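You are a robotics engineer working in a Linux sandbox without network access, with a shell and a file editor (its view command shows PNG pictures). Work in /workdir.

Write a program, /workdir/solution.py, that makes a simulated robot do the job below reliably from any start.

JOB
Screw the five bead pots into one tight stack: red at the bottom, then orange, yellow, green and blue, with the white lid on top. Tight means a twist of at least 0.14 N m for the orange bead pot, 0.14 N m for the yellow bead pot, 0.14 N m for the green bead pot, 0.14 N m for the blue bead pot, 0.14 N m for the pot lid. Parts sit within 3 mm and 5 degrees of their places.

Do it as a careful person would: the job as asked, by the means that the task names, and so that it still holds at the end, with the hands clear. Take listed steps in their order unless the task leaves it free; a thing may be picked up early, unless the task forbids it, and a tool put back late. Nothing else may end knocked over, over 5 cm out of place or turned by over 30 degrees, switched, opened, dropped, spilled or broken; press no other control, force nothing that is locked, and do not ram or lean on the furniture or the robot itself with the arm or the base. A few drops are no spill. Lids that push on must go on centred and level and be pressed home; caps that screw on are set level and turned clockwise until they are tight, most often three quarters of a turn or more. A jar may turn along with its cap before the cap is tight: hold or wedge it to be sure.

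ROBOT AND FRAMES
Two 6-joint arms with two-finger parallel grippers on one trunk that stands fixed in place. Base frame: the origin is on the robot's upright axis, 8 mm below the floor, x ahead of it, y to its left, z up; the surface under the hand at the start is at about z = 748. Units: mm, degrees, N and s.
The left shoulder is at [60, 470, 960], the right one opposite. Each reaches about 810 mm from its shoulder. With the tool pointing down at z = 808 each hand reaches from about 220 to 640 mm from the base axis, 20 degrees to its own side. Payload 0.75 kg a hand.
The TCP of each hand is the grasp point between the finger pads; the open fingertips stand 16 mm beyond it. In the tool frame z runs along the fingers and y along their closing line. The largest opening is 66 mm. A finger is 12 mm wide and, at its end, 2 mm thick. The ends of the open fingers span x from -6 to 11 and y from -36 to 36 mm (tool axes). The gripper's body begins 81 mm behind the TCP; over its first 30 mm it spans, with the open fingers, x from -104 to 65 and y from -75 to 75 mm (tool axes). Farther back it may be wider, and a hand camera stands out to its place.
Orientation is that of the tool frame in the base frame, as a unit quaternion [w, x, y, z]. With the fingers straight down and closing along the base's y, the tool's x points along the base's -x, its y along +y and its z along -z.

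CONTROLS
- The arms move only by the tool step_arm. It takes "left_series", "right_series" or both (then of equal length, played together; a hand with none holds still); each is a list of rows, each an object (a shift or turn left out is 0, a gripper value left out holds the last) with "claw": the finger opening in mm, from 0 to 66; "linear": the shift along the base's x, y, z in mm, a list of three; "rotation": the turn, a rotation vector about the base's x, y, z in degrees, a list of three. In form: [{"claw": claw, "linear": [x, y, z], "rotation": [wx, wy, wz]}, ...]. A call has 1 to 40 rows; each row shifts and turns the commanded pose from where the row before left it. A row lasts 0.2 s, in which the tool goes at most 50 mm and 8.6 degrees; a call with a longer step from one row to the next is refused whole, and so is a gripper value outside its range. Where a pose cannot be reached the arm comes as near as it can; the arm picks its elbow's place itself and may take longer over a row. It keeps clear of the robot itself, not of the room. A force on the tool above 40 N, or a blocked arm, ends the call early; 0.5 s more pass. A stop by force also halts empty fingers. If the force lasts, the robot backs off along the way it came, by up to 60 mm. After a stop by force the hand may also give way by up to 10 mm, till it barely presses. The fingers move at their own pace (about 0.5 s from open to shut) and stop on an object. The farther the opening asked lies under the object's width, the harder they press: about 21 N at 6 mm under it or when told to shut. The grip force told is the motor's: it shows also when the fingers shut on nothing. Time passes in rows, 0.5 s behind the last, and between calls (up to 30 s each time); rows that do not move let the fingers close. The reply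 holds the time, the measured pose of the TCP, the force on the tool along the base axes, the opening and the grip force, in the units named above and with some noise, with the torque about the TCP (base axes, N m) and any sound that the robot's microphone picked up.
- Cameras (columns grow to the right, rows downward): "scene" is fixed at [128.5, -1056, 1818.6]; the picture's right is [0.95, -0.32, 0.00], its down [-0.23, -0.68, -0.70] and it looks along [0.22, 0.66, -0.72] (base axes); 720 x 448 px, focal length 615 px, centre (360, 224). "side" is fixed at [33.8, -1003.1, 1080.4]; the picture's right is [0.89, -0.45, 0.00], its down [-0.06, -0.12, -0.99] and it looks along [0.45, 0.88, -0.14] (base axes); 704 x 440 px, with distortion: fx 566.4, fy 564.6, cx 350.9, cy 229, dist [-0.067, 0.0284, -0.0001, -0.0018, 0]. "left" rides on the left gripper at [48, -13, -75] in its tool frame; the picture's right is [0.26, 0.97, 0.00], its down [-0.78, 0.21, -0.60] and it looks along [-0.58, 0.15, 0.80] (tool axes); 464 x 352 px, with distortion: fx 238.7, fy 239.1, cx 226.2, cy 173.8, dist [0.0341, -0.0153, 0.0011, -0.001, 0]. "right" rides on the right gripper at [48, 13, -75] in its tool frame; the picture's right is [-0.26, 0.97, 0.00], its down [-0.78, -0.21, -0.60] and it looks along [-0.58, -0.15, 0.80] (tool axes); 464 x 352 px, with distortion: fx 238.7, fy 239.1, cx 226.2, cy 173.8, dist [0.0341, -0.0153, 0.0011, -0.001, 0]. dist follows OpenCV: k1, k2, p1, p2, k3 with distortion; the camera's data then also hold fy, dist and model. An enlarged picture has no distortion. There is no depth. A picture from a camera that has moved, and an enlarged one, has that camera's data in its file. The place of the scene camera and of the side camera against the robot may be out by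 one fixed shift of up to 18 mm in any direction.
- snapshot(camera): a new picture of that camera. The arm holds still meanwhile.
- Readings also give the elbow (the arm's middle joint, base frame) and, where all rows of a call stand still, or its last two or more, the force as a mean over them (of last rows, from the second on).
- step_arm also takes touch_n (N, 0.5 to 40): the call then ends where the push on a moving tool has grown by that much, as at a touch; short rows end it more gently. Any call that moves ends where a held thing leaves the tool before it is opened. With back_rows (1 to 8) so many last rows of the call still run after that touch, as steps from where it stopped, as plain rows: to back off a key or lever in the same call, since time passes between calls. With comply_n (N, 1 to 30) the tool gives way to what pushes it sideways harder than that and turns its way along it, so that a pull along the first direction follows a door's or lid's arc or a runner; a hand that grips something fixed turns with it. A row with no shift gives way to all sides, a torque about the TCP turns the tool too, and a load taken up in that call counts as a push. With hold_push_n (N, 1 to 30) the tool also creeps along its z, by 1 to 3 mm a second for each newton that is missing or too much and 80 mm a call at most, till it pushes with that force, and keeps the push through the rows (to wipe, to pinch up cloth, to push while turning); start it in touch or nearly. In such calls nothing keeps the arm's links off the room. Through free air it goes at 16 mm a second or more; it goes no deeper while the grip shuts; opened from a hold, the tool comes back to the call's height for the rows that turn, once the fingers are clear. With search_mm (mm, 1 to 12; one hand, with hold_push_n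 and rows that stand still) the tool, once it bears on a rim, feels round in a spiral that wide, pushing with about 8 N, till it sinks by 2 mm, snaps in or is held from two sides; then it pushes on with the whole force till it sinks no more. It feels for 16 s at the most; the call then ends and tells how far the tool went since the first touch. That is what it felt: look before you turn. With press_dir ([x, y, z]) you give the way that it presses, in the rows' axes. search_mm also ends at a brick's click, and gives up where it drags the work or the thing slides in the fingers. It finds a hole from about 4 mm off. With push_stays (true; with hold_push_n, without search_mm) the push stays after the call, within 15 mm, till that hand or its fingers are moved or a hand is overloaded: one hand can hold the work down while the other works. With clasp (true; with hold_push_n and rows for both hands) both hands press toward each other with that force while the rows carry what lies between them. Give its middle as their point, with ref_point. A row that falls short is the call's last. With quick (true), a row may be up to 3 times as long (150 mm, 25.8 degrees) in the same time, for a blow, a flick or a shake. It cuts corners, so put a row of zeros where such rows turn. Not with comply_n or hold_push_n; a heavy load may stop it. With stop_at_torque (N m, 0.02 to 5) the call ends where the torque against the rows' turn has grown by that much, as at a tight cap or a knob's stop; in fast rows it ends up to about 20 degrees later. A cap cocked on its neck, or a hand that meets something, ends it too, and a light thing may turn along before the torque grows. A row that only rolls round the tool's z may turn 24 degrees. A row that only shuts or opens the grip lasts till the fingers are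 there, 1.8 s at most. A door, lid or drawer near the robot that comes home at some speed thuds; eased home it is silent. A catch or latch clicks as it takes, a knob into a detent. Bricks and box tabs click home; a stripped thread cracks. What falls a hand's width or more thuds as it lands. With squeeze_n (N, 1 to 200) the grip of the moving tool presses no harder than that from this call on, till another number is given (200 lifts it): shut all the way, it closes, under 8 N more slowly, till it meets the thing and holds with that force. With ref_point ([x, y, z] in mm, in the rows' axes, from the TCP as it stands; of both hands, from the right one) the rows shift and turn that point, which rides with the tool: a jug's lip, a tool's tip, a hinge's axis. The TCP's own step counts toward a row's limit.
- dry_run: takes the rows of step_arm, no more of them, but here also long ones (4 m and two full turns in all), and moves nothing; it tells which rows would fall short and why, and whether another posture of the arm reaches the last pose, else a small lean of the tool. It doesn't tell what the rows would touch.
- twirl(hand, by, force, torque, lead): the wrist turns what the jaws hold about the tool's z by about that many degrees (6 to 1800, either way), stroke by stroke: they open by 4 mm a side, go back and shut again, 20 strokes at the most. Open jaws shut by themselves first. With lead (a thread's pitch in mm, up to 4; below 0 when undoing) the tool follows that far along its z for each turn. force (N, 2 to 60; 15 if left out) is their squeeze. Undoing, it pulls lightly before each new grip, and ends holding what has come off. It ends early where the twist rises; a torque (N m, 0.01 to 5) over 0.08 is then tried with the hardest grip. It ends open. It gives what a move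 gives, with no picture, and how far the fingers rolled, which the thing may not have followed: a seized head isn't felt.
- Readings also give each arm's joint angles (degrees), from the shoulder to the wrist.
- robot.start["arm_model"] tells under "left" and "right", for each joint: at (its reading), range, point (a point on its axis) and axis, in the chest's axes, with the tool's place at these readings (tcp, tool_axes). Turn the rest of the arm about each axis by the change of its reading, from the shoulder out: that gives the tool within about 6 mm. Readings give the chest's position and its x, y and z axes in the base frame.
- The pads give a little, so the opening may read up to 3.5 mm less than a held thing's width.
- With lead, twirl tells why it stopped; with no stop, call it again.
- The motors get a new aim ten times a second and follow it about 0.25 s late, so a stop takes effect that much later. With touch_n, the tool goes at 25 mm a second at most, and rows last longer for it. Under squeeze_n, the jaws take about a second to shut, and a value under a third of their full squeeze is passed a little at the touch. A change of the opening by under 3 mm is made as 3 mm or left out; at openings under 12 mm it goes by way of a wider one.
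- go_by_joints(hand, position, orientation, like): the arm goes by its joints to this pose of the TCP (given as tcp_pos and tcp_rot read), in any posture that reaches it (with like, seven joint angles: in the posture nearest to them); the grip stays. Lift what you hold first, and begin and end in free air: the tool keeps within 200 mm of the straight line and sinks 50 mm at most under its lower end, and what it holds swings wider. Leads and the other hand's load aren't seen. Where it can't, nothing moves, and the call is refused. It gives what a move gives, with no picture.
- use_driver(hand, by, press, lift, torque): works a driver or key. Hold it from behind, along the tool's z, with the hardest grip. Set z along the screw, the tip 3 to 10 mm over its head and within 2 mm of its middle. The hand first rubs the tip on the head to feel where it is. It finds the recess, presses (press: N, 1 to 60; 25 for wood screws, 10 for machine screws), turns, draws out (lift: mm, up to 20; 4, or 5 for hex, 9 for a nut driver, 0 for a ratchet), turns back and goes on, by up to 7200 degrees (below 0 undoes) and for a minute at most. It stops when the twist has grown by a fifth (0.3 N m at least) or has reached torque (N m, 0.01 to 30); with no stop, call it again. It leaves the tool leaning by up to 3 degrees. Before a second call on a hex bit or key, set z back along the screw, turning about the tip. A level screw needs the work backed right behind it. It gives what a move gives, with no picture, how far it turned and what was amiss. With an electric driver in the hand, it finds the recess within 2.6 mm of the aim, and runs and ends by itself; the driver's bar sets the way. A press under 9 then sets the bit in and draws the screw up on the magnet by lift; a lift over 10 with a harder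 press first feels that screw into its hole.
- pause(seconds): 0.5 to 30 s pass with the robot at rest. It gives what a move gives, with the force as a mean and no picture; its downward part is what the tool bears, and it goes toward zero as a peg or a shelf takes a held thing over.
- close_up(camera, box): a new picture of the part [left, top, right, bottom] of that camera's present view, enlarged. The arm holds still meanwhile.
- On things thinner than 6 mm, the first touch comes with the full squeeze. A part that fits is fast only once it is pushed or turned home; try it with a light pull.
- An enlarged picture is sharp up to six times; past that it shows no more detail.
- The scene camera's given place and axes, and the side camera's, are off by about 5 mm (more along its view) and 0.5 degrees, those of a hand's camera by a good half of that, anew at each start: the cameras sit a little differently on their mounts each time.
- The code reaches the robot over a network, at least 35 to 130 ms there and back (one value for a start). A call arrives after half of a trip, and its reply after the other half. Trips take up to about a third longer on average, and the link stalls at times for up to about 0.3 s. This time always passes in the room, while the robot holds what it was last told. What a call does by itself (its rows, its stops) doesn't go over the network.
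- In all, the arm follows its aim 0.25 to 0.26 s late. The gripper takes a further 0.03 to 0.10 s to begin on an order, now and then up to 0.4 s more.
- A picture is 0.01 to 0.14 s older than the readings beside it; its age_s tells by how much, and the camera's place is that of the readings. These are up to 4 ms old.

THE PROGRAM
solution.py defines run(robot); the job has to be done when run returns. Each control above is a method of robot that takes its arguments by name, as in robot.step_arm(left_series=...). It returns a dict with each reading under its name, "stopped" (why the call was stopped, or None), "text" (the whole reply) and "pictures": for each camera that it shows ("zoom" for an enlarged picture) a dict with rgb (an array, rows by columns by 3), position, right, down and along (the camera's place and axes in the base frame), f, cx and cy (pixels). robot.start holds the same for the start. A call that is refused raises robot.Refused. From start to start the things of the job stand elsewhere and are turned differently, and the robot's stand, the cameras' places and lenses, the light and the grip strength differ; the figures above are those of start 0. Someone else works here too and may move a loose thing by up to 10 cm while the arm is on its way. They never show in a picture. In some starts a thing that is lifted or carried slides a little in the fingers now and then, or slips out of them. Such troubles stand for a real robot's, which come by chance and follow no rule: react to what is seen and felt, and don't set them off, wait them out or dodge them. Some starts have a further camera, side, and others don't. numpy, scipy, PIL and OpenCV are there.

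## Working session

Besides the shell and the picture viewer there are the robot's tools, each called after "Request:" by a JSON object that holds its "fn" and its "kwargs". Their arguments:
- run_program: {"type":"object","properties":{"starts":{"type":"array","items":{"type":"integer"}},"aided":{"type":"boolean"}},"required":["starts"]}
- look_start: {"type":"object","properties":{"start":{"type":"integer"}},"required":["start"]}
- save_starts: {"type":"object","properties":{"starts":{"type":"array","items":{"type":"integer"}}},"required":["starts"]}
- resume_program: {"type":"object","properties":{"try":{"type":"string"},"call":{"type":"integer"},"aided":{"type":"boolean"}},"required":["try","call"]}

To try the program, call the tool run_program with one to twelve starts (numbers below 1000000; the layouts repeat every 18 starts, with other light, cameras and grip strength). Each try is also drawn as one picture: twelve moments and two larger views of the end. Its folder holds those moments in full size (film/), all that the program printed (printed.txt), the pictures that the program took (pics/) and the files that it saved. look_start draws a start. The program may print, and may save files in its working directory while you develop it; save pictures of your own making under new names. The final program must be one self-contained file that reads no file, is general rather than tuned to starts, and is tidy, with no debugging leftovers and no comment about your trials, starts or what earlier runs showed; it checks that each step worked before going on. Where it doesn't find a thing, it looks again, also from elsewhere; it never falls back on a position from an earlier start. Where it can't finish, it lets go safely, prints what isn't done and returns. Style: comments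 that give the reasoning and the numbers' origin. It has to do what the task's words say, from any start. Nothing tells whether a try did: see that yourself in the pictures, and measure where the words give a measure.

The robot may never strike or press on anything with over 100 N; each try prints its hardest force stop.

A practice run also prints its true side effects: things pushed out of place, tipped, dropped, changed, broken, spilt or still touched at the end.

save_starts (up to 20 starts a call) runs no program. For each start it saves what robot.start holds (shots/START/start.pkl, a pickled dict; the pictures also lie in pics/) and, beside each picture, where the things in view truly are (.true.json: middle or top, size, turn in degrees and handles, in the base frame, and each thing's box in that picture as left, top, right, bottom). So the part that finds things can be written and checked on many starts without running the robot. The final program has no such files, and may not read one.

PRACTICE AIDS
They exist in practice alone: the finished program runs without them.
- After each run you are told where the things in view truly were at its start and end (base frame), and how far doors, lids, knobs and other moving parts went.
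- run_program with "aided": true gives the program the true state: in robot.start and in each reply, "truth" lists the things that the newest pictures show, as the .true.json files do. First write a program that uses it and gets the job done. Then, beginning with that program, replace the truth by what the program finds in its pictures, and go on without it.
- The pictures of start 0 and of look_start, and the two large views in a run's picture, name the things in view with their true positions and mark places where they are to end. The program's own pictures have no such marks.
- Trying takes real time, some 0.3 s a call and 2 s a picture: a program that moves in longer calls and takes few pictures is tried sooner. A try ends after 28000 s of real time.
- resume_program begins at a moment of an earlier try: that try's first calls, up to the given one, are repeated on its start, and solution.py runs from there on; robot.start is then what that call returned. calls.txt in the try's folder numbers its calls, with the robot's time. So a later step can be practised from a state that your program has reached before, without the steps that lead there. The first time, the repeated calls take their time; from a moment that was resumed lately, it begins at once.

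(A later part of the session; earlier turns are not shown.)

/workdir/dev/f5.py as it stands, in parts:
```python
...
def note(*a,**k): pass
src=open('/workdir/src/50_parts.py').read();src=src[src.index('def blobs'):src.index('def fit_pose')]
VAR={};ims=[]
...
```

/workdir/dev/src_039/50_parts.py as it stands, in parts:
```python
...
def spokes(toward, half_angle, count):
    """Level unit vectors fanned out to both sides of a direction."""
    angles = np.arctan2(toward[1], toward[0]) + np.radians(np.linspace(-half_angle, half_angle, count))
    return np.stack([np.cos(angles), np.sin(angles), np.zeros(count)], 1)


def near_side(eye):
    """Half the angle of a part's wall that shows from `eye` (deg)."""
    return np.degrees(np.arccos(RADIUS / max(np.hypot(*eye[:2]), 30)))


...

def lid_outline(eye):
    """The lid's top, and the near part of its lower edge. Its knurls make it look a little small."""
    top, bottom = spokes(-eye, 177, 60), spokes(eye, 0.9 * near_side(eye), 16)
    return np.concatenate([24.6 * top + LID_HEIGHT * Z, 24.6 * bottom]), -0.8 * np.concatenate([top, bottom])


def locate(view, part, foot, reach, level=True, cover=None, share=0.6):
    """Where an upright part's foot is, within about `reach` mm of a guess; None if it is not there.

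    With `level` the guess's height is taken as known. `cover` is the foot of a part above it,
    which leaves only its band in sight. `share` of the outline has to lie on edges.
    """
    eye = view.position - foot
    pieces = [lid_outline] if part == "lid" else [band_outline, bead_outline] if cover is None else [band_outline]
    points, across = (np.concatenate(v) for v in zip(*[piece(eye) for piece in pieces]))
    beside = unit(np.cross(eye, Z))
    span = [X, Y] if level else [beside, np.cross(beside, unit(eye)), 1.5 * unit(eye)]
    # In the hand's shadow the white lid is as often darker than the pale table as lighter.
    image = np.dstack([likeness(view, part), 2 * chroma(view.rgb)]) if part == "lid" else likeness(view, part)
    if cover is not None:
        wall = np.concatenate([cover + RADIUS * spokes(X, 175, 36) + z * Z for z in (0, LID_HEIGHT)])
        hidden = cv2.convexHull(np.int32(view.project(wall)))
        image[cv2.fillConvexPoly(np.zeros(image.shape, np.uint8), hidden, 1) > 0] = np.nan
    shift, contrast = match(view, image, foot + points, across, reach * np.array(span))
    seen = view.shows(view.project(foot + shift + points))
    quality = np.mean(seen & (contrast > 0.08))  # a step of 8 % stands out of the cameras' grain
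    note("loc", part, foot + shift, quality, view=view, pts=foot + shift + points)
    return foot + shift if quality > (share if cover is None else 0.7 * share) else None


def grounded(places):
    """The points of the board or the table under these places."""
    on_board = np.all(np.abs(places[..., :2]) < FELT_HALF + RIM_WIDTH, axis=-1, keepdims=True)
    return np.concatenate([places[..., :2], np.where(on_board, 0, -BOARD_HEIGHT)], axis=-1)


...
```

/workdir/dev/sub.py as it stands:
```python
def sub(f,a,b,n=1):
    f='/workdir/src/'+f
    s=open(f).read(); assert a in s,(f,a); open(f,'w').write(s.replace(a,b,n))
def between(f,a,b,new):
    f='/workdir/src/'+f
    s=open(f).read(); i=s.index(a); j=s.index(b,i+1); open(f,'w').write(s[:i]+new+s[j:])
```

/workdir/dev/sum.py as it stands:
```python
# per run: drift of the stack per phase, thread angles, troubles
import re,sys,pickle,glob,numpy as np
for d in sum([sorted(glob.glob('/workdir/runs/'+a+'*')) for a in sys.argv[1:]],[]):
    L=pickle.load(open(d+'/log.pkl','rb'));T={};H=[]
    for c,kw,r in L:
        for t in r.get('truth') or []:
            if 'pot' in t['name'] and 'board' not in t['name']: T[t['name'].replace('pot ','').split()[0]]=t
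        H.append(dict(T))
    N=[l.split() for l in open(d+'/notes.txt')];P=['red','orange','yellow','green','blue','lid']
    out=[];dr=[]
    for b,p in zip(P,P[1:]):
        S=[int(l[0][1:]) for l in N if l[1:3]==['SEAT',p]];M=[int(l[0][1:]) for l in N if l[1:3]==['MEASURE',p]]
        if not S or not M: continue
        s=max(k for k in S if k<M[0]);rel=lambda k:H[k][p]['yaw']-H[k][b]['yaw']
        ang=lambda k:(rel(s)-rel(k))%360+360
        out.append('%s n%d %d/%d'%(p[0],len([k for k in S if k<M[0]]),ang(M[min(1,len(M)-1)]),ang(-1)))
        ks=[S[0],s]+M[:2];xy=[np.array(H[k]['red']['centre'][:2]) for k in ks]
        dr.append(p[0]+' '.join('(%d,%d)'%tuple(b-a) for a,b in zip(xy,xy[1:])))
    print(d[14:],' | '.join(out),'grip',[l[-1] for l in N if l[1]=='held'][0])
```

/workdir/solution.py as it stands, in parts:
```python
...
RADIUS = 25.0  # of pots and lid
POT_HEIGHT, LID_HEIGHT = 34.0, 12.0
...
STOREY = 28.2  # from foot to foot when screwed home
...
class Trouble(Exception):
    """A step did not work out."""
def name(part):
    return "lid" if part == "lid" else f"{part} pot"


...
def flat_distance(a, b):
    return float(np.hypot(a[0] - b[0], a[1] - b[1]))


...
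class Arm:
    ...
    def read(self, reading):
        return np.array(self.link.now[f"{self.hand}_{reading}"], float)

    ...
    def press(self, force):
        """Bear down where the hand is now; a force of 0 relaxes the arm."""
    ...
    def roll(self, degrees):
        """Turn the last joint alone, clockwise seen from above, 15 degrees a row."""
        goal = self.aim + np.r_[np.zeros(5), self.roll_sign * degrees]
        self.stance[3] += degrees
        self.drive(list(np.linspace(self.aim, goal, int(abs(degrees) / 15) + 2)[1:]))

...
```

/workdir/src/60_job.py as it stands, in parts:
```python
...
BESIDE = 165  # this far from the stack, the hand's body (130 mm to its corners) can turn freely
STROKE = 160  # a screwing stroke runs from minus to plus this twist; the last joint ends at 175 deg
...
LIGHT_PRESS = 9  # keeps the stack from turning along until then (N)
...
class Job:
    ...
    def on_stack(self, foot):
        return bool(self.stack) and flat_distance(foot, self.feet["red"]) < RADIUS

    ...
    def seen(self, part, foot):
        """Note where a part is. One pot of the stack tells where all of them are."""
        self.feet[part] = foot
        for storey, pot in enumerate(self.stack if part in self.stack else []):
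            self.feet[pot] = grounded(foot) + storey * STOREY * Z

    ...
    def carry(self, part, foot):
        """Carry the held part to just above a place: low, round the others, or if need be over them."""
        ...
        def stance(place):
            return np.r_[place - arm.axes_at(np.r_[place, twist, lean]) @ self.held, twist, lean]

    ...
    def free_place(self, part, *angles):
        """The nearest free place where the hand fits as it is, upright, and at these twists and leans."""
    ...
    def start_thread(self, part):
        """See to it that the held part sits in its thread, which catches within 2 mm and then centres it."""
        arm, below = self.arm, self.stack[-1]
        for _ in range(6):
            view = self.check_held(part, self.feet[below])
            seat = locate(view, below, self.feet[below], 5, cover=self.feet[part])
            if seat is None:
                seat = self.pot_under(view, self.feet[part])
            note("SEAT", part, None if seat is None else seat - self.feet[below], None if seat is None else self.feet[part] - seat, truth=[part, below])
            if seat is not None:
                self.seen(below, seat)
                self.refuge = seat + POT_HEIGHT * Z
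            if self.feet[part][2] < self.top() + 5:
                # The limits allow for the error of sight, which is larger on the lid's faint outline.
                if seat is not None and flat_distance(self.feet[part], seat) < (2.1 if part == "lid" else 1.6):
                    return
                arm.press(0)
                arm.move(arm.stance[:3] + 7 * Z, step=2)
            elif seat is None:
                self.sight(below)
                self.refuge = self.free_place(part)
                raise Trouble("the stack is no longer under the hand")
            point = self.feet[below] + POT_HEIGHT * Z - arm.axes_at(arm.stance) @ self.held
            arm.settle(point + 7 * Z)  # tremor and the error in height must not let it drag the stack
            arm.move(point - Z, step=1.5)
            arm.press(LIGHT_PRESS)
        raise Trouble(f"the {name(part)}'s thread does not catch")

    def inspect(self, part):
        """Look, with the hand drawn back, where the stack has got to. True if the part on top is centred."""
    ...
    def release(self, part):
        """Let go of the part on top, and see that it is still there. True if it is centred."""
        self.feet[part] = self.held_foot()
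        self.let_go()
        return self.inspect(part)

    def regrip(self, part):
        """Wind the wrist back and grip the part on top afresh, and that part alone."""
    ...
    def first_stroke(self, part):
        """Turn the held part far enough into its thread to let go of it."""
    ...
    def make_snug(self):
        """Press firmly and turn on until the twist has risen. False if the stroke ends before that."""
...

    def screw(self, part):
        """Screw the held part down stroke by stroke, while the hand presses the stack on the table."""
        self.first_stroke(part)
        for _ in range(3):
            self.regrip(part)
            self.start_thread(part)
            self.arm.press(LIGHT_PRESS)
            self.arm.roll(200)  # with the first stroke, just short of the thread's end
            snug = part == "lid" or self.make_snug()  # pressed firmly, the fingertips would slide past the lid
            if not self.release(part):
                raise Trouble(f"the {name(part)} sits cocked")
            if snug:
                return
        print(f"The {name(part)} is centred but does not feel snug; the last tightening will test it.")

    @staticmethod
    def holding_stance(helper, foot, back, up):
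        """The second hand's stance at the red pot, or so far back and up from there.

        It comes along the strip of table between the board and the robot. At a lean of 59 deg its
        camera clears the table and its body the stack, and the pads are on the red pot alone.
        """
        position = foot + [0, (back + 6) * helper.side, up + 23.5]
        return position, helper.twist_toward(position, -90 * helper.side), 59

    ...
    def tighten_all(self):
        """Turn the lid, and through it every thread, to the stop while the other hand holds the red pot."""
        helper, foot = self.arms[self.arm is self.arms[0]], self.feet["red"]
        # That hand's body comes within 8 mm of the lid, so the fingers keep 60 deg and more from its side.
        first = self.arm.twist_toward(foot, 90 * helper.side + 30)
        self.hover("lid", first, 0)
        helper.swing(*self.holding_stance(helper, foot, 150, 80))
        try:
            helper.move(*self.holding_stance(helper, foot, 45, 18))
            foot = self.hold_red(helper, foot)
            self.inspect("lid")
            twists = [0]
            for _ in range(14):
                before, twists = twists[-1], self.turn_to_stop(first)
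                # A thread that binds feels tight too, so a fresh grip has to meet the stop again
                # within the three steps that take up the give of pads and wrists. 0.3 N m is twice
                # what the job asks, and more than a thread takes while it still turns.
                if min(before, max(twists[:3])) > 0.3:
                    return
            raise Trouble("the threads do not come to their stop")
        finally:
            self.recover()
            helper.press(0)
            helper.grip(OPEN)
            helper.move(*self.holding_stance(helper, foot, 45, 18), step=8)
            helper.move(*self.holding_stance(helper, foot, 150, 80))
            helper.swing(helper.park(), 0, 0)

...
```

```bash
cd /workdir && tail -c +27700 src/60_job.py; cat dev/stub27.py; cat dev/harness.py; cat dev/sub.py; diff dev/src_039/60_job.py src/60_job.py
```

```text
lf.feet[top][:2], self.top() + 60, 0, 0]
            if flat_distance(over, self.site) < (15 if arm.solve(over, 2) is None else 45):
                return
            note("RESTORE", over, self.site)
            self.take(top)
            self.refuge = self.site + (len(self.stack) - 1) * STOREY * Z
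            arm.move(arm.stance[:3] + 6 * Z, step=2)
            self.set_down()
        raise Trouble("the stack does not stay within reach")

    def add(self, part):
        """One attempt to put a part in its place. It may end with the part merely stood on a handier spot."""
        arm, _, lean = self.plan(part, self.arms)
        if self.stack and not lean and not self.on_stack(self.feet[part]):
            self.check_stack(arm)  # with the arm that will screw: the two calibrations differ by some millimetres
        if not self.approach(part, self.arms):
            if part == "lid":
                raise Trouble("the lid does not lie flat")
            return self.stand_up(part)
        self.take(part)
        if part == "red":
            self.carry(part, self.site)
            self.check_held(part)
            self.set_down()
            if not self.approach(part, self.arms):
                return self.stand_up(part)
        else:
            if not self.on_stack(self.feet[part]):
                lean, depth = self.arm.stance[4], self.held[2]
                self.carry(part, self.free_place(part) if lean else self.feet["red"] + BESIDE * self.arm.side * Y)
                self.check_held(part)
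                if lean or self.arm is not arm or self.held[2] > depth + (3 if part == "lid" else 6):
                    return self.set_down()  # to be gripped afresh, from straight above
                self.bring()
            self.start_thread(part)
            self.screw(part)
        if part == "lid":
            self.tighten_all()
            self.inspect(part)
        self.stack.append(part)

    def recover(self):
        """After trouble, get the hand empty and clear, and note where to look for what it held."""
        if self.part is None:
            return
        if self.arm.holds():
            return self.set_down()
        foot = self.held_foot()
        self.seen(self.part, np.r_[foot[:2], self.top()] if self.on_stack(foot) else grounded(foot))
        note("LOST", self.part, foot)
        self.let_go()

    def work(self):
        """Build the stack from the bottom up."""
        self.prepare()
        for part in PARTS:
            doubts = 0  # signs that the part is not where it is thought to be
            for _ in range(12):
                try:
                    self.recover()
                    if doubts >= 2:
                        doubts = 0
                        self.search(part)
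                    self.add(part)
                except Trouble as trouble:
                    print(f"Trying again: {trouble}.")
                    note("TROUBLE", trouble)
                    if not self.on_stack(self.feet[part]) or self.part == part and not self.arm.holds():
                        doubts += 1
                if part in self.stack:
                    break
            else:
                self.recover()
                raise Trouble(f"too many attempts at the {name(part)}")

    def withdraw(self):
        """Leave the hands open and parked."""
        for arm in self.arms:
            arm.grip(OPEN)
        self.use(None)


def run(robot):
    job = Job(robot)
    for step in (job.work, job.withdraw):
        try:
            step()
        except Trouble as trouble:
            print(f"Gave up: {trouble}.")
    missing = ", ".join(name(part) for part in PARTS if part not in job.stack)
    if missing:
        print(f"Not done: {missing}, and the last tightening of all threads.")
    else:
        print("The stack is complete and tight.")

def _work(self):
    L,R=self.arms
    L.errors=Errors(np.array([-0.5,0.6,2.2,-0.,-0.6,0.1,-1.1,-0.2,-0.1,-0.1,-0.,-0.1,0.1,492.5,-0.9,743.9,-6.2]),[2.6,-1.5,1.6])
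    R.errors=Errors(np.array([0.3,-0.2,-3.3,-2.8,0.8,-0.,3.6,0.3,0.1,-0.1,-0.2,0.,-0.,516.2,-4.1,739.9,-6.5]),[1.5,-4.9,0.8])
    R.link.call("pause",seconds=0.5)
    for a in self.arms: a.idle=0.04;a.take_stance();q=a.angles();a.jump(q+a.sag(q));a.look()
    R.stance[3:]=-160,0
    self.arm=R;self.stack=list(POTS);self.seen("red",np.array([-184.2,-27.4,-8]));self.site=self.feet["red"]
    self.hues=dict(HUE)
    self.part="lid";self.held=np.array([3.6,0.3,20.]);self.feet["lid"]=self.refuge=self.held_foot()
    self.screw("lid");self.tighten_all();self.inspect("lid");self.stack.append("lid")
Job.work=_work

# ---- dev harness
import pickle, traceback
np.set_printoptions(precision=1,suppress=True,linewidth=250)
_S={'log':[],'truth':{},'locs':[]}
_F=open('notes.txt','w')
class _R:
    def __init__(s,r): s._r=r; s.start=r.start; s.Refused=r.Refused; s._n('start',{},r.start)
    def _n(s,n,kw,r):
        for t in r.get('truth') or []: _S['truth'][t['name']]=t
        _S['log'].append((n,kw,{k:v for k,v in r.items() if k!='pictures'}))
        x=[l for l in r.get('text','').split('\n') if not l.startswith(('left','right','chest','t:'))]
        if n in('step_arm','pause','go_by_joints') and (r.get('stopped') or [l for l in x if 'sound' in l or 'hear' in l]): print('#%d !!'%(len(_S['log'])-1),[l[:90] for l in x])
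    def __getattr__(s,n):
        def f(**kw):
            r=getattr(s._r,n)(**kw); s._n(n,kw,r); return r
        return f
def note(*a,truth=(),view=None,pts=None):
    o=[('%.2f'%v if isinstance(v,(float,np.floating)) else str(v)) for v in a]
    for n in truth:
        for k,t in _S['truth'].items():
            if n in k and 'pot' in k: o.append('| %s %s y%d t%s'%(n[:3],' '.join('%d'%v for v in t['centre']),t['yaw'],t['tilt']))
    _F.write(' '.join(['#%d'%(len(_S['log'])-1)]+o)+'\n'); _F.flush()
    if view is not None:
        _S['locs'].append((len(_S['log'])-1,a,{k:(np.uint8(v) if k=='rgb' else v) for k,v in view.__dict__.items() if k!='chain'},pts))
_run=run
def run(robot):
    try: _run(_R(robot))
    except Exception: print(traceback.format_exc()[-350:])
    finally:
        pickle.dump(_S['log'],open('log.pkl','wb')); pickle.dump(_S['locs'],open('locs.pkl','wb'))
def sub(f,a,b,n=1):
    f='/workdir/src/'+f
    s=open(f).read(); assert a in s,(f,a); open(f,'w').write(s.replace(a,b,n))
def between(f,a,b,new):
    f='/workdir/src/'+f
    s=open(f).read(); i=s.index(a); j=s.index(b,i+1); open(f,'w').write(s[:i]+new+s[j:])
21c21,22
< LIGHT_PRESS, HARD_PRESS = 9, 28  # N; the hard one holds 0.28 N m and stays under the 40 N force stop
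---
> LIGHT_PRESS = 9  # keeps the stack from turning along until then (N)
> FIRM_PRESS = 0.6  # as a share of the grip's force; from about 0.8 on the fingers slide down a pot
115,118c116,119
<     def sight(self, part):
<         """Look for a part from where the hand is; True if it is seen."""
<         height = STOREY * self.stack.index(part) if part in self.stack else 0
<         for foot, hue in blobs(self.arm.look(), part, height):
---
>     def sight(self, part, on_top=False):
>         """Look from where the hand is for a part: in the stack, else on top of it or on the ground."""
>         storey = self.stack.index(part) if part in self.stack else len(self.stack) if on_top else 0
>         for foot, hue in blobs(self.arm.look(), part, storey * STOREY):
120,121c121,122
<             if named and (part in self.stack or self.room(foot, part) > 10):
<                 self.seen(part, grounded(foot))
---
>             if named and (part in self.stack or on_top or self.room(foot, part) > 10):
>                 self.seen(part, grounded(foot) + storey * STOREY * Z)
166c167
<             if attempt == 2 or attempt == 1 and not self.sight(part):
---
>             if attempt == 2 or attempt == 1 and not self.sight(part, self.on_stack(self.feet[part])):
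176a178,179
>                 if guess[2] > STOREY / 2 and not self.on_stack(foot):  # the stack has been moved with the part on it
>                     self.seen("red", foot)
255c258
<         self.seen(self.part, self.refuge)
---
>         self.seen(self.part, np.r_[self.held_foot()[:2], self.refuge[2]])
356c359
<         """Look, with the hand drawn back, where the stack and the part on top of it have got to."""
---
>         """Look, with the hand drawn back, where the stack has got to. True if the part on top is centred."""
359c362
<         found = locate(view, part, foot, 9, level=part == "lid")
---
>         found = axis = locate(view, part, foot, 9, level=part == "lid")
362,364c365,367
<             found = next((np.r_[pot[:2], foot[2]] for guess in guesses
<                           if (pot := self.pot_under(view, guess)) is not None), None)
<         if found is None:
---
>             axis = next((np.r_[pot[:2], foot[2]] for guess in guesses
>                          if (pot := self.pot_under(view, guess)) is not None), None)
>         if axis is None:
366,368c369,373
<         self.seen(below, found)
<         self.feet[part] = found
<         note("MEASURE", part, found - self.feet[below], truth=[part, below, "red"])
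---
>         self.seen(below, axis)
>         self.feet[part] = axis
>         note("MEASURE", part, axis - self.feet[below], None if found is None else found - axis, truth=[part, below, "red"])
>         # A cocked lid hangs 3 mm and more aside; the error of sight is half of that.
>         return found is not None and flat_distance(found, axis) < 2.6
371c376
<         """Let go of the part on top, and see that it is still there."""
---
>         """Let go of the part on top, and see that it is still there. True if it is centred."""
374c379
<         self.inspect(part)
---
>         return self.inspect(part)
396a402,427
>     def first_stroke(self, part):
>         """Turn the held part far enough into its thread to let go of it."""
>         arm = self.arm
>         for _ in range(4):
>             arm.press(LIGHT_PRESS)  # under which nothing can be overtightened
>             arm.roll(STROKE - arm.stance[3])
>             if self.release(part):
>                 return
>             # The lid can tip on the neck unseen. Two crossed grips about the stack's axis push it level.
>             arm.roll(90 - 2 * STROKE)
>             self.take(part)
>             self.release(part)
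>             self.regrip(part)
>         raise Trouble(f"the {name(part)} sits cocked")
> 
>     def make_snug(self):
>         """Press firmly and turn on until the twist has risen. False if the stroke ends before that."""
>         arm, past = self.arm, 0
>         arm.press(FIRM_PRESS * arm.read("gripper_force"))
>         for step, twist, _ in self.inch(STROKE):
>             past += step * (twist > SEATED)
>             # Once the thread holds harder than the table, the stack walks on its edge and drags the hand.
>             if past > 25 or np.linalg.norm(arm.pose()[0] - arm.stance[:3]) > 3:
>                 return True
>         return False
> 
398,400c429,430
<         """Screw the held part down stroke by stroke, and tighten a pot while pressing the stack on the table."""
<         self.arm.press(LIGHT_PRESS)  # under which nothing can be overtightened
<         self.arm.roll(STROKE - self.arm.stance[3])
---
>         """Screw the held part down stroke by stroke, while the hand presses the stack on the table."""
>         self.first_stroke(part)
402d431
<             self.release(part)
407,415c436,441
<             if part == "lid":  # the fingertips would slide past it under a hard press
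<                 return self.release(part)
<             self.arm.press(HARD_PRESS)
<             past = 0
<             for step, twist, _ in self.inch(STROKE):
<                 past += step * (twist > SEATED)
<                 if twist > 0.23 or past > 45:  # beyond this the stack only turns along
<                     return self.release(part)
<         raise Trouble(f"the {name(part)} does not get tight")
---
>             snug = part == "lid" or self.make_snug()  # pressed firmly, the fingertips would slide past the lid
>             if not self.release(part):
>                 raise Trouble(f"the {name(part)} sits cocked")
>             if snug:
>                 return
>         print(f"The {name(part)} is centred but does not feel snug; the last tightening will test it.")
471c497
<             for _ in range(8):
---
>             for _ in range(14):
584,585c610,614
<     missing = [name(part) for part in PARTS if part not in job.stack]
<     print(f"Not tight in the stack: {', '.join(missing)}." if missing else "The stack is complete and tight.")
---
>     missing = ", ".join(name(part) for part in PARTS if part not in job.stack)
>     if missing:
>         print(f"Not done: {missing}, and the last tightening of all threads.")
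>     else:
>         print("The stack is complete and tight.")
```

```bash
cd /workdir && cat > /tmp/e1.py <<'EOF'
exec(open('/workdir/dev/sub.py').read())
between('50_parts.py','def lid_outline(eye):','def locate(','''def lid_outline(eye):
    """The lid's silhouette: the far edge of its top, which is chamfered by 1 mm, and the near edge of its foot."""
    top, bottom = spokes(-eye, 180 - near_side(eye), 40), spokes(eye, 0.9 * near_side(eye), 24)
    return (np.concatenate([(RADIUS - 1) * top + LID_HEIGHT * Z, RADIUS * bottom]),
            -0.8 * np.concatenate([top, bottom]))


''')
J='60_job.py'
sub(J,"self.feet[pot] = grounded(foot) + storey * STOREY * Z","self.feet[pot] = foot + (storey - self.stack.index(part)) * STOREY * Z")
sub(J,'self.seen("red", foot)','self.seen("red", grounded(foot))')
sub(J,'''                # The limits allow for the error of sight, which is larger on the lid's faint outline.
                if seat is not None and flat_distance(self.feet[part], seat) < (2.1 if part == "lid" else 1.6):''',
'''                if seat is not None and flat_distance(self.feet[part], seat) < 1.7:  # the error of sight''')
sub(J,'''where the stack has got to. True if the part on top is centred."""''','''where the stack has got to. False if the part on top is cocked."""''')
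sub(J,"self.seen(below, axis)","self.seen(below, np.r_[axis[:2], self.feet[below][2]])")
sub(J,"return found is not None and flat_distance(found, axis) < 2.6","return found is None or flat_distance(found, axis) < 2.6")
sub(J,'''and see that it is still there. True if it is centred."""''','''and see that it is still there. False if it is cocked."""''')
between(J,"    def first_stroke(","    def make_snug(","")
between(J,"    def screw(","    @staticmethod\n    def holding_stance",'''    def screw(self, part):
        """Screw the held part down stroke by stroke, while the hand presses the stack on the table."""
        self.arm.press(LIGHT_PRESS)  # under which nothing can be overtightened
        self.arm.roll(STROKE - self.arm.stance[3])
        self.release(part)
        for _ in range(3):
            self.regrip(part)
            self.start_thread(part)
            self.arm.press(LIGHT_PRESS)
            self.arm.roll(200)  # with the first stroke, just short of the thread's end
            snug = part == "lid" or self.make_snug()  # pressed firmly, the fingertips would slide past the lid
            straight = self.release(part)
            if snug and straight:
                return
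        if not straight:
            raise Trouble(f"the {name(part)} sits cocked")
        print(f"The {name(part)} is centred but does not feel snug; the last tightening will test it.")

''')
sub(J,'''helper, foot = self.arms[self.arm is self.arms[0]], self.feet["red"]''','''helper, foot = self.arms[self.arm is self.arms[0]], grounded(self.feet["red"])''')
sub(J,"self.refuge = self.site + (len(self.stack) - 1) * STOREY * Z","self.refuge = self.feet[top] + self.site - grounded(self.feet[top])")
sub(J,'''                lean, depth = self.arm.stance[4], self.held[2]
                self.carry(part, self.free_place(part) if lean else self.feet["red"] + BESIDE * self.arm.side * Y)
''','''                lean, depth = self.arm.stance[4], self.held[2]
                beside = grounded(self.feet["red"] + BESIDE * self.arm.side * Y)
                self.carry(part, self.free_place(part) if lean else beside)
''')
sub(J,'''            self.tighten_all()
            self.inspect(part)
''','''            self.tighten_all()
            if not self.inspect(part):
                raise Trouble("the lid sits cocked")
''')
sub(J,'''        self.seen(self.part, np.r_[foot[:2], self.top()] if self.on_stack(foot) else grounded(foot))
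''','''        if self.part not in self.stack:
            self.feet[self.part] = np.r_[foot[:2], self.top()] if self.on_stack(foot) else grounded(foot)
''')
EOF
python3 /tmp/e1.py && sed -i 's/    self.screw("lid");/    self.start_thread("lid");self.screw("lid");/' dev/stub27.py && sh build.sh && cat dev/stub27.py >> solution.py && awk 'length>116' src/*.py; ls runs | tail -5
```

```text
                if guess[2] > STOREY / 2 and not self.on_stack(foot):  # the stack has been moved with the part on it
            note("SEAT", part, None if seat is None else seat - self.feet[below], None if seat is None else self.feet[part] - seat, truth=[part, below])
        note("MEASURE", part, axis - self.feet[below], None if found is None else found - axis, truth=[part, below, "red"])
040_start33
041_start27
042_start27
043_start27
044_start27
```

Request:
{"fn": "resume_program", "kwargs": {"try": "039_start27", "call": 960, "aided": true}}

```text
start 27: the program ran to its end; ended at 1546 s after 248 calls; force stops 0; side effects: none; picture: runs/045_start27/film.png
truly, at the start (base frame, mm): red bead pot middle [500.0, 7.0, 759.0], turned -95.0 degrees; orange bead pot middle [521.0, -196.0, 759.0], turned -95.0 degrees; yellow bead pot middle [481.0, 129.0, 759.0], turned -95.0 degrees; green bead pot middle [459.0, -110.0, 759.0], turned -95.0 degrees; blue bead pot middle [558.0, 202.0, 759.0], turned -95.0 degrees; pot lid middle [553.0, -74.0, 748.0], turned -95.0 degrees; bead pot board middle [500.0, 7.0, 738.0], turned -95.0 degrees
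truly, at the end (base frame, mm): red bead pot middle [315.0, -14.0, 751.0], turned 22.0 degrees; orange bead pot middle [315.0, -14.0, 779.0], turned 49.0 degrees; yellow bead pot middle [315.0, -14.0, 808.0], turned 37.0 degrees; green bead pot middle [315.0, -14.0, 836.0], turned -158.0 degrees; blue bead pot middle [315.0, -14.0, 864.0], turned 138.0 degrees; pot lid middle [315.0, -14.0, 881.0], turned -142.0 degrees
The stack is complete and tight.
```

```bash
cd /workdir && grep -v '^#[0-9]* roll' runs/045_start27/notes.txt | cut -c1-200 | head -60; python3 dev/sum.py 045
```

```text
#6 loc lid [-186.3  -29.1  136.9] 0.95
#6 held lid [ 0.1 -0.6 23.3] 48.7 33.0
#6 loc blue [-184.   -27.4  104.8] 0.76
#6 SEAT lid [0.2 0.  0. ] [-2.3 -1.7 32.1] | lid 311 -6 884 y91 t8 | blu 314 -4 864 y-172 t0
#13 settle 1 [ 0.3  0.7 -0.4] [-0.  -0.1]
#18 loc lid [-183.2  -27.2  140.7] 0.89
#18 held lid [ 0.2 -0.3 20. ] 48.4 32.4
#18 loc blue [-183.6  -27.5  104.8] 0.78
#18 SEAT lid [ 0.4 -0.1  0. ] [ 0.5  0.3 35.9] | lid 314 -5 886 y91 t0 | blu 314 -5 864 y-171 t0
#26 loc lid [-182.8  -31.   138. ] 0.86
#26 loc blue [-183.2  -31.3  104.8] 0.78
#26 MEASURE lid [ 0.   0.  33.2] [0.4 0.3 0. ] | lid 315 -8 884 y132 t0 | blu 315 -8 864 y-180 t0 | red 315 -8 751 y40 t0
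#35 settle 1 [ 0.  -0.1  0.5] [-0.1 -0. ]
#37 loc lid [-182.5  -30.4  138.2] 0.91
#37 held lid [ 2.3 -0.3 22.8] 48.4 33.4
#38 loc lid [-182.6  -30.5  138.2] 0.89
#38 held lid [ 2.3 -0.3 22.8] 48.4 33.4
#38 loc blue [-182.9  -30.6  104.8] 0.76
#38 SEAT lid [0.3 0.6 0. ] [ 0.4  0.2 33.4] | lid 315 -8 884 y132 t0 | blu 315 -8 864 y-180 t0
#46 loc lid [-181.3  -38.   137. ] 0.98
#46 loc blue [-181.1  -37.3  104.8] 0.72
#46 MEASURE lid [ 0.   0.  32.2] [-0.2 -0.7  0. ] | lid 316 -14 882 y-68 t0 | blu 316 -14 864 y165 t0 | red 316 -14 751 y25 t0
#52 loc red [-184.6  -34.9  -10.5] 0.96
#52 HOLD [-3.5  2.4 -2.5] [-0.6  1.   0.7]
#58 settle 1 [0.1 0.7 0.8] [ -0.1 -49. ]
#59 loc red [-184.4  -34.7  -10.5] 0.91
#59 HOLD [-3.3  2.6 -2.5] [-0.7  0.3 -0.5]
#63 settle 0 [-0.1 -0.5  1. ] [  0. -49.]
#65 holding 48.7 [0.3 0.  0.6] | red 316 -14 751 y25 t0 | ora 316 -14 779 y58 t0 | yel 316 -14 808 y52 t0 | gre 316 -14 836 y-138 t0 | blu 316 -14 864 y165 t0 | lid 316 -14 882 y-68 t0
#66 loc lid [-180.5  -37.6  137. ] 1.00
#66 loc blue [-180.9  -37.   104.8] 0.83
#66 MEASURE lid [ 0.   0.  32.2] [ 0.4 -0.6  0. ] | lid 316 -14 882 y-68 t0 | blu 316 -14 864 y165 t0 | red 316 -14 751 y25 t0
#79 settle 3 [ 0.2 -0.9 -0.1] [ 0.  -0.2]
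#158 loc lid [-182.3  -37.7  136.6] 0.97
#158 loc blue [-182.2  -37.   104.8] 0.81
#158 MEASURE lid [ 0.   0.  31.8] [-0.2 -0.6  0. ] | lid 315 -14 882 y-124 t0 | blu 315 -14 864 y153 t0 | red 315 -14 751 y24 t0
#171 settle 3 [ 0.4  0.6 -0.1] [0.1 0.2]
#214 loc lid [-183.1  -37.9  136.5] 1.00
#214 loc blue [-183.   -37.3  104.8] 0.85
#214 MEASURE lid [ 0.   0.  31.7] [-0.1 -0.6  0. ] | lid 314 -14 882 y-140 t1 | blu 314 -14 864 y139 t1 | red 315 -14 751 y23 t1
#221 settle 0 [-0.3 -0.8  0.2] [-0.1 -0.2]
#234 loc lid [-183.   -37.5  136.6] 0.98
#234 loc blue [-183.1  -36.8  104.8] 0.85
#234 MEASURE lid [ 0.   0.  31.8] [ 0.1 -0.7  0. ] | lid 313 -14 882 y-142 t1 | blu 314 -14 864 y138 t1 | red 315 -14 751 y22 t1
#242 loc lid [-181.7  -37.5  136.6] 1.00
#242 loc blue [-181.8  -36.5  104.8] 0.85
#242 MEASURE lid [ 0.   0.  31.8] [ 0.1 -0.9  0. ] | lid 315 -14 881 y-142 t0 | blu 315 -14 864 y138 t0 | red 315 -14 751 y22 t0
045_start27 l n2 495/542 grip 33.0
```

```bash
cd /workdir && python3 - <<'EOF'
exec(open('/workdir/dev/sub.py').read())
sub('60_job.py',"# the stack has been moved with the part on it","# the stack was moved with the part on it")
EOF
sh build.sh && cp -r src dev/src_046
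```

```text
(no output)
```

Request:
{"fn": "run_program", "kwargs": {"starts": [28,27,0,14,20,36,37,38,39,40,41,42], "aided": true}}

```text
start 28: the program ran to its end; ended at 1513 s after 1142 calls; force stops 0; side effects: none; picture: runs/046_start28/film.png
truly, at the start (base frame, mm): red bead pot middle [510.0, 38.0, 758.0], turned -88.0 degrees; orange bead pot middle [556.0, -161.0, 758.0], turned -88.0 degrees; yellow bead pot middle [477.0, 157.0, 758.0], turned -88.0 degrees; green bead pot middle [484.0, -83.0, 758.0], turned -88.0 degrees; blue bead pot middle [544.0, 239.0, 758.0], turned -88.0 degrees; pot lid middle [573.0, -35.0, 747.0], turned -88.0 degrees; brass rod middle [431.0, -860.0, 800.0], turned -90.0 degrees; brass rod middle [432.0, -908.0, 800.0], turned -90.0 degrees; slate foot middle [320.0, -908.0, 754.0], turned -90.0 degrees; rod block middle [432.0, -908.0, 750.0], turned -90.0 degrees; sun catcher board middle [320.0, -908.0, 737.0], turned -90.0 degrees; brass rod middle [432.0, -956.0, 800.0], turned -90.0 degrees; bead pot board middle [510.0, 38.0, 737.0], turned -88.0 degrees
truly, at the end (base frame, mm): red bead pot middle [313.0, -11.0, 750.0], turned 68.0 degrees; orange bead pot middle [313.0, -11.0, 778.0], turned 87.0 degrees; yellow bead pot middle [313.0, -11.0, 806.0], turned 64.0 degrees; green bead pot middle [313.0, -11.0, 834.0], turned 108.0 degrees; blue bead pot middle [313.0, -11.0, 863.0], turned 65.0 degrees; pot lid middle [313.0, -11.0, 880.0], turned 166.0 degrees
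The stack is complete and tight.

start 27: the program ran to its end; ended at 1398 s after 1075 calls; force stops 0; side effects: none; picture: runs/046_start27/film.png
truly, at the start (base frame, mm): red bead pot middle [500.0, 7.0, 759.0], turned -95.0 degrees; orange bead pot middle [521.0, -196.0, 759.0], turned -95.0 degrees; yellow bead pot middle [481.0, 129.0, 759.0], turned -95.0 degrees; green bead pot middle [459.0, -110.0, 759.0], turned -95.0 degrees; blue bead pot middle [558.0, 202.0, 759.0], turned -95.0 degrees; pot lid middle [553.0, -74.0, 748.0], turned -95.0 degrees; bead pot board middle [500.0, 7.0, 738.0], turned -95.0 degrees
truly, at the end (base frame, mm): red bead pot middle [321.0, -6.0, 751.0], turned 25.0 degrees; orange bead pot middle [321.0, -6.0, 779.0], turned 24.0 degrees; yellow bead pot middle [321.0, -6.0, 808.0], turned 18.0 degrees; green bead pot middle [321.0, -6.0, 836.0], turned 146.0 degrees; blue bead pot middle [321.0, -6.0, 864.0], turned 116.0 degrees; pot lid middle [321.0, -6.0, 881.0], turned -170.0 degrees
The stack is complete and tight.

start 0: the program ran to its end; ended at 1424 s after 1091 calls; force stops 0; side effects: none; picture: runs/046_start0/film.png
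truly, at the start (base frame, mm): red bead pot middle [514.0, 17.0, 773.0], turned -90.0 degrees; orange bead pot middle [553.0, -184.0, 773.0], turned -90.0 degrees; yellow bead pot middle [484.0, 137.0, 773.0], turned -90.0 degrees; green bead pot middle [484.0, -103.0, 773.0], turned -90.0 degrees; blue bead pot middle [555.0, 216.0, 773.0], turned -90.0 degrees; pot lid middle [574.0, -59.0, 762.0], turned -90.0 degrees; brass rod middle [425.0, -868.0, 815.0], turned -91.0 degrees; brass rod middle [424.0, -916.0, 815.0], turned -91.0 degrees; slate foot middle [312.0, -914.0, 769.0], turned -91.0 degrees; rod block middle [424.0, -916.0, 765.0], turned -91.0 degrees; sun catcher board middle [312.0, -914.0, 752.0], turned -91.0 degrees; brass rod middle [424.0, -964.0, 815.0], turned -91.0 degrees; bead pot board middle [514.0, 17.0, 752.0], turned -90.0 degrees
truly, at the end (base frame, mm): red bead pot middle [337.0, -3.0, 765.0], turned -19.0 degrees; orange bead pot middle [337.0, -3.0, 793.0], turned -3.0 degrees; yellow bead pot middle [337.0, -3.0, 821.0], turned -7.0 degrees; green bead pot middle [337.0, -3.0, 849.0], turned 44.0 degrees; blue bead pot middle [337.0, -3.0, 877.0], turned 19.0 degrees; pot lid middle [337.0, -3.0, 895.0], turned 168.0 degrees
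The stack is complete and tight.

start 14: the program ran to its end; ended at 1575 s after 1223 calls; force stops 0; side effects: none; picture: runs/046_start14/film.png
truly, at the start (base frame, mm): red bead pot middle [541.0, -11.0, 767.0], turned -90.0 degrees; orange bead pot middle [580.0, -211.0, 767.0], turned -90.0 degrees; yellow bead pot middle [511.0, 109.0, 767.0], turned -90.0 degrees; green bead pot middle [511.0, -131.0, 767.0], turned -90.0 degrees; blue bead pot middle [581.0, 189.0, 767.0], turned -90.0 degrees; pot lid middle [601.0, -86.0, 756.0], turned -90.0 degrees; bead pot board middle [541.0, -11.0, 746.0], turned -90.0 degrees
truly, at the end (base frame, mm): red bead pot middle [317.0, -10.0, 759.0], turned 140.0 degrees; orange bead pot middle [317.0, -10.0, 787.0], turned 136.0 degrees; yellow bead pot middle [317.0, -10.0, 815.0], turned 162.0 degrees; green bead pot middle [317.0, -10.0, 843.0], turned -147.0 degrees; blue bead pot middle [317.0, -10.0, 871.0], turned 127.0 degrees; pot lid middle [317.0, -10.0, 889.0], turned -170.0 degrees
The stack is complete and tight.

start 20: the program ran to its end; ended at 1567 s after 1205 calls; force stops 0; side effects: none; picture: runs/046_start20/film.png
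truly, at the start (base frame, mm): red bead pot middle [516.0, 19.0, 770.0], turned -93.0 degrees; orange bead pot middle [544.0, -183.0, 770.0], turned -93.0 degrees; yellow bead pot middle [493.0, 141.0, 770.0], turned -93.0 degrees; green bead pot middle [479.0, -99.0, 770.0], turned -93.0 degrees; blue bead pot middle [567.0, 216.0, 770.0], turned -93.0 degrees; pot lid middle [571.0, -59.0, 759.0], turned -93.0 degrees; bead pot board middle [516.0, 19.0, 749.0], turned -93.0 degrees
truly, at the end (base frame, mm): red bead pot middle [299.0, 5.0, 762.0], turned -57.0 degrees; orange bead pot middle [299.0, 5.0, 790.0], turned -29.0 degrees; yellow bead pot middle [299.0, 5.0, 818.0], turned -50.0 degrees; green bead pot middle [299.0, 5.0, 846.0], turned 24.0 degrees; blue bead pot middle [299.0, 5.0, 874.0], turned 59.0 degrees; pot lid middle [299.0, 5.0, 892.0], turned 125.0 degrees
Trying again: the lid does not lie flat.
Trying again: the lid does not lie flat.
Trying again: the lid does not lie flat.
Trying again: the lid has slipped.
The stack is complete and tight.

start 36: the program ran to its end; ended at 1466 s after 1115 calls; force stops 0; side effects: none; picture: runs/046_start36/film.png
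truly, at the start (base frame, mm): red bead pot middle [514.0, 17.0, 773.0], turned -90.0 degrees; orange bead pot middle [553.0, -184.0, 773.0], turned -90.0 degrees; yellow bead pot middle [484.0, 137.0, 773.0], turned -90.0 degrees; green bead pot middle [484.0, -103.0, 773.0], turned -90.0 degrees; blue bead pot middle [555.0, 216.0, 773.0], turned -90.0 degrees; pot lid middle [574.0, -59.0, 762.0], turned -90.0 degrees; bead pot board middle [514.0, 17.0, 752.0], turned -90.0 degrees
truly, at the end (base frame, mm): red bead pot middle [315.0, -7.0, 765.0], turned 31.0 degrees; orange bead pot middle [315.0, -7.0, 793.0], turned 58.0 degrees; yellow bead pot middle [315.0, -7.0, 821.0], turned 41.0 degrees; green bead pot middle [315.0, -7.0, 849.0], turned 147.0 degrees; blue bead pot middle [315.0, -7.0, 877.0], turned 114.0 degrees; pot lid middle [315.0, -7.0, 895.0], turned 177.0 degrees
The stack is complete and tight.

start 37: the program ran to its end; ended at 1344 s after 1039 calls; force stops 0; side effects: none; picture: runs/046_start37/film.png
truly, at the start (base frame, mm): red bead pot middle [509.0, 25.0, 767.0], turned -88.0 degrees; orange bead pot middle [557.0, -173.0, 767.0], turned -88.0 degrees; yellow bead pot middle [475.0, 144.0, 767.0], turned -88.0 degrees; green bead pot middle [484.0, -96.0, 767.0], turned -88.0 degrees; blue bead pot middle [542.0, 226.0, 767.0], turned -88.0 degrees; pot lid middle [572.0, -48.0, 756.0], turned -88.0 degrees; bead pot board middle [509.0, 25.0, 746.0], turned -88.0 degrees
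truly, at the end (base frame, mm): red bead pot middle [316.0, -20.0, 759.0], turned 95.0 degrees; orange bead pot middle [316.0, -20.0, 787.0], turned 129.0 degrees; yellow bead pot middle [316.0, -20.0, 815.0], turned 87.0 degrees; green bead pot middle [316.0, -20.0, 843.0], turned 153.0 degrees; blue bead pot middle [316.0, -20.0, 871.0], turned 108.0 degrees; pot lid middle [316.0, -20.0, 889.0], turned -174.0 degrees
The stack is complete and tight.

start 38: the program ran to its end; ended at 1439 s after 1072 calls; force stops 0; side effects: none; picture: runs/046_start38/film.png
truly, at the start (base frame, mm): red bead pot middle [516.0, 19.0, 770.0], turned -93.0 degrees; orange bead pot middle [544.0, -183.0, 770.0], turned -93.0 degrees; yellow bead pot middle [493.0, 141.0, 770.0], turned -93.0 degrees; green bead pot middle [479.0, -99.0, 770.0], turned -93.0 degrees; blue bead pot middle [567.0, 217.0, 770.0], turned -93.0 degrees; pot lid middle [571.0, -59.0, 759.0], turned -93.0 degrees; bead pot board middle [516.0, 19.0, 749.0], turned -93.0 degrees
truly, at the end (base frame, mm): red bead pot middle [310.0, -5.0, 762.0], turned 62.0 degrees; orange bead pot middle [310.0, -5.0, 790.0], turned 83.0 degrees; yellow bead pot middle [310.0, -5.0, 818.0], turned 57.0 degrees; green bead pot middle [310.0, -5.0, 846.0], turned 133.0 degrees; blue bead pot middle [310.0, -5.0, 874.0], turned 103.0 degrees; pot lid middle [310.0, -5.0, 892.0], turned -175.0 degrees
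The stack is complete and tight.

start 39: the program ran to its end; ended at 1380 s after 1084 calls; force stops 0; side effects: none; picture: runs/046_start39/film.png
truly, at the start (base frame, mm): red bead pot middle [521.0, -4.0, 774.0], turned -94.0 degrees; orange bead pot middle [547.0, -206.0, 774.0], turned -94.0 degrees; yellow bead pot middle [500.0, 118.0, 774.0], turned -94.0 degrees; green bead pot middle [483.0, -121.0, 774.0], turned -94.0 degrees; blue bead pot middle [575.0, 193.0, 774.0], turned -94.0 degrees; pot lid middle [575.0, -83.0, 763.0], turned -94.0 degrees; brass rod middle [366.0, -887.0, 816.0], turned -95.0 degrees; brass rod middle [361.0, -935.0, 816.0], turned -95.0 degrees; rod block middle [361.0, -935.0, 766.0], turned -95.0 degrees; slate foot middle [250.0, -924.0, 770.0], turned -95.0 degrees; brass rod middle [357.0, -982.0, 816.0], turned -95.0 degrees; sun catcher board middle [250.0, -924.0, 753.0], turned -95.0 degrees; bead pot board middle [521.0, -4.0, 753.0], turned -94.0 degrees
truly, at the end (base frame, mm): red bead pot middle [329.0, -6.0, 766.0], turned 146.0 degrees; orange bead pot middle [329.0, -6.0, 794.0], turned 172.0 degrees; yellow bead pot middle [329.0, -6.0, 822.0], turned 151.0 degrees; green bead pot middle [329.0, -6.0, 850.0], turned 154.0 degrees; blue bead pot middle [329.0, -6.0, 878.0], turned 110.0 degrees; pot lid middle [329.0, -6.0, 896.0], turned 175.0 degrees
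The stack is complete and tight.

start 40: the program ran to its end; ended at 1529 s after 1201 calls; force stops 0; side effects: none; picture: runs/046_start40/film.png
truly, at the start (base frame, mm): red bead pot middle [514.0, 25.0, 774.0], turned -85.0 degrees; orange bead pot middle [570.0, -171.0, 774.0], turned -85.0 degrees; yellow bead pot middle [474.0, 142.0, 774.0], turned -85.0 degrees; green bead pot middle [494.0, -97.0, 774.0], turned -85.0 degrees; blue bead pot middle [537.0, 228.0, 774.0], turned -85.0 degrees; pot lid middle [580.0, -45.0, 764.0], turned -85.0 degrees; bead pot board middle [514.0, 25.0, 754.0], turned -85.0 degrees
truly, at the end (base frame, mm): red bead pot middle [322.0, -2.0, 766.0], turned 154.0 degrees; orange bead pot middle [322.0, -2.0, 795.0], turned 168.0 degrees; yellow bead pot middle [322.0, -2.0, 823.0], turned -176.0 degrees; green bead pot middle [322.0, -2.0, 851.0], turned -127.0 degrees; blue bead pot middle [322.0, -2.0, 879.0], turned -158.0 degrees; pot lid middle [322.0, -2.0, 897.0], turned -141.0 degrees
Trying again: go_by_joints was refused: it found no way there; nothing moved.
The stack is complete and tight.

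start 41: the program ran to its end; ended at 1038 s after 779 calls; force stops 0; side effects: none; picture: runs/046_start41/film.png
truly, at the start (base frame, mm): red bead pot middle [536.0, -22.0, 759.0], turned -91.0 degrees; orange bead pot middle [572.0, -222.0, 759.0], turned -91.0 degrees; yellow bead pot middle [508.0, 99.0, 759.0], turned -91.0 degrees; green bead pot middle [503.0, -141.0, 759.0], turned -91.0 degrees; blue bead pot middle [579.0, 177.0, 759.0], turned -91.0 degrees; pot lid middle [594.0, -98.0, 748.0], turned -91.0 degrees; bead pot board middle [536.0, -22.0, 738.0], turned -91.0 degrees
truly, at the end (base frame, mm): red bead pot middle [324.0, 13.0, 751.0], turned 90.0 degrees; orange bead pot middle [324.0, 13.0, 779.0], turned 98.0 degrees; yellow bead pot middle [324.0, 13.0, 807.0], turned 95.0 degrees; green bead pot middle [324.0, 13.0, 836.0], turned 177.0 degrees; blue bead pot middle [324.0, 13.0, 864.0], turned 21.0 degrees; pot lid middle [324.0, 13.0, 882.0], turned -65.0 degrees
Trying again: go_by_joints was refused: it found no way there; nothing moved.
Trying again: step_arm was refused: row 2 steps farther than a row can; nothing moved.
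Trying again: step_arm was refused: row 1 steps farther than a row can; nothing moved.
Trying again: step_arm was refused: row 1 steps farther than a row can; nothing moved.
Trying again: step_arm was refused: row 1 steps farther than a row can; nothing moved.
Trying again: step_arm was refused: row 1 steps farther than a row can; nothing moved.
Trying again: step_arm was refused: row 1 steps farther than a row can; nothing moved.
Trying again: step_arm was refused: row 1 steps farther than a row can; nothing moved.
Trying again: step_arm was refused: row 1 steps farther than a row can; nothing moved.
Trying again: step_arm was refused: row 1 steps farther than a row can; nothing moved.
Trying again: step_arm was refused: row 1 steps farther than a row can; nothing moved.
Gave up: too many attempts at the lid.
Gave up: step_arm was refused: row 1 steps farther than a row can; nothing moved.
Not done: lid, and the last tightening of all threads.

start 42: the program ran to its end; ended at 1505 s after 1088 calls; force stops 0; side effects: none; picture: runs/046_start42/film.png
truly, at the start (base frame, mm): red bead pot middle [523.0, 2.0, 761.0], turned -86.0 degrees; orange bead pot middle [578.0, -195.0, 761.0], turned -86.0 degrees; yellow bead pot middle [485.0, 119.0, 761.0], turned -86.0 degrees; green bead pot middle [502.0, -120.0, 761.0], turned -86.0 degrees; blue bead pot middle [549.0, 204.0, 761.0], turned -86.0 degrees; pot lid middle [589.0, -69.0, 750.0], turned -86.0 degrees; bead pot board middle [523.0, 2.0, 740.0], turned -86.0 degrees
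truly, at the end (base frame, mm): red bead pot middle [313.0, -12.0, 753.0], turned -178.0 degrees; orange bead pot middle [313.0, -12.0, 781.0], turned -152.0 degrees; yellow bead pot middle [313.0, -12.0, 809.0], turned 108.0 degrees; green bead pot middle [313.0, -12.0, 838.0], turned 169.0 degrees; blue bead pot middle [313.0, -12.0, 866.0], turned 133.0 degrees; pot lid middle [313.0, -12.0, 883.0], turned -109.0 degrees
Trying again: go_by_joints was refused: it found no way there; nothing moved.
The stack is complete and tight.
```

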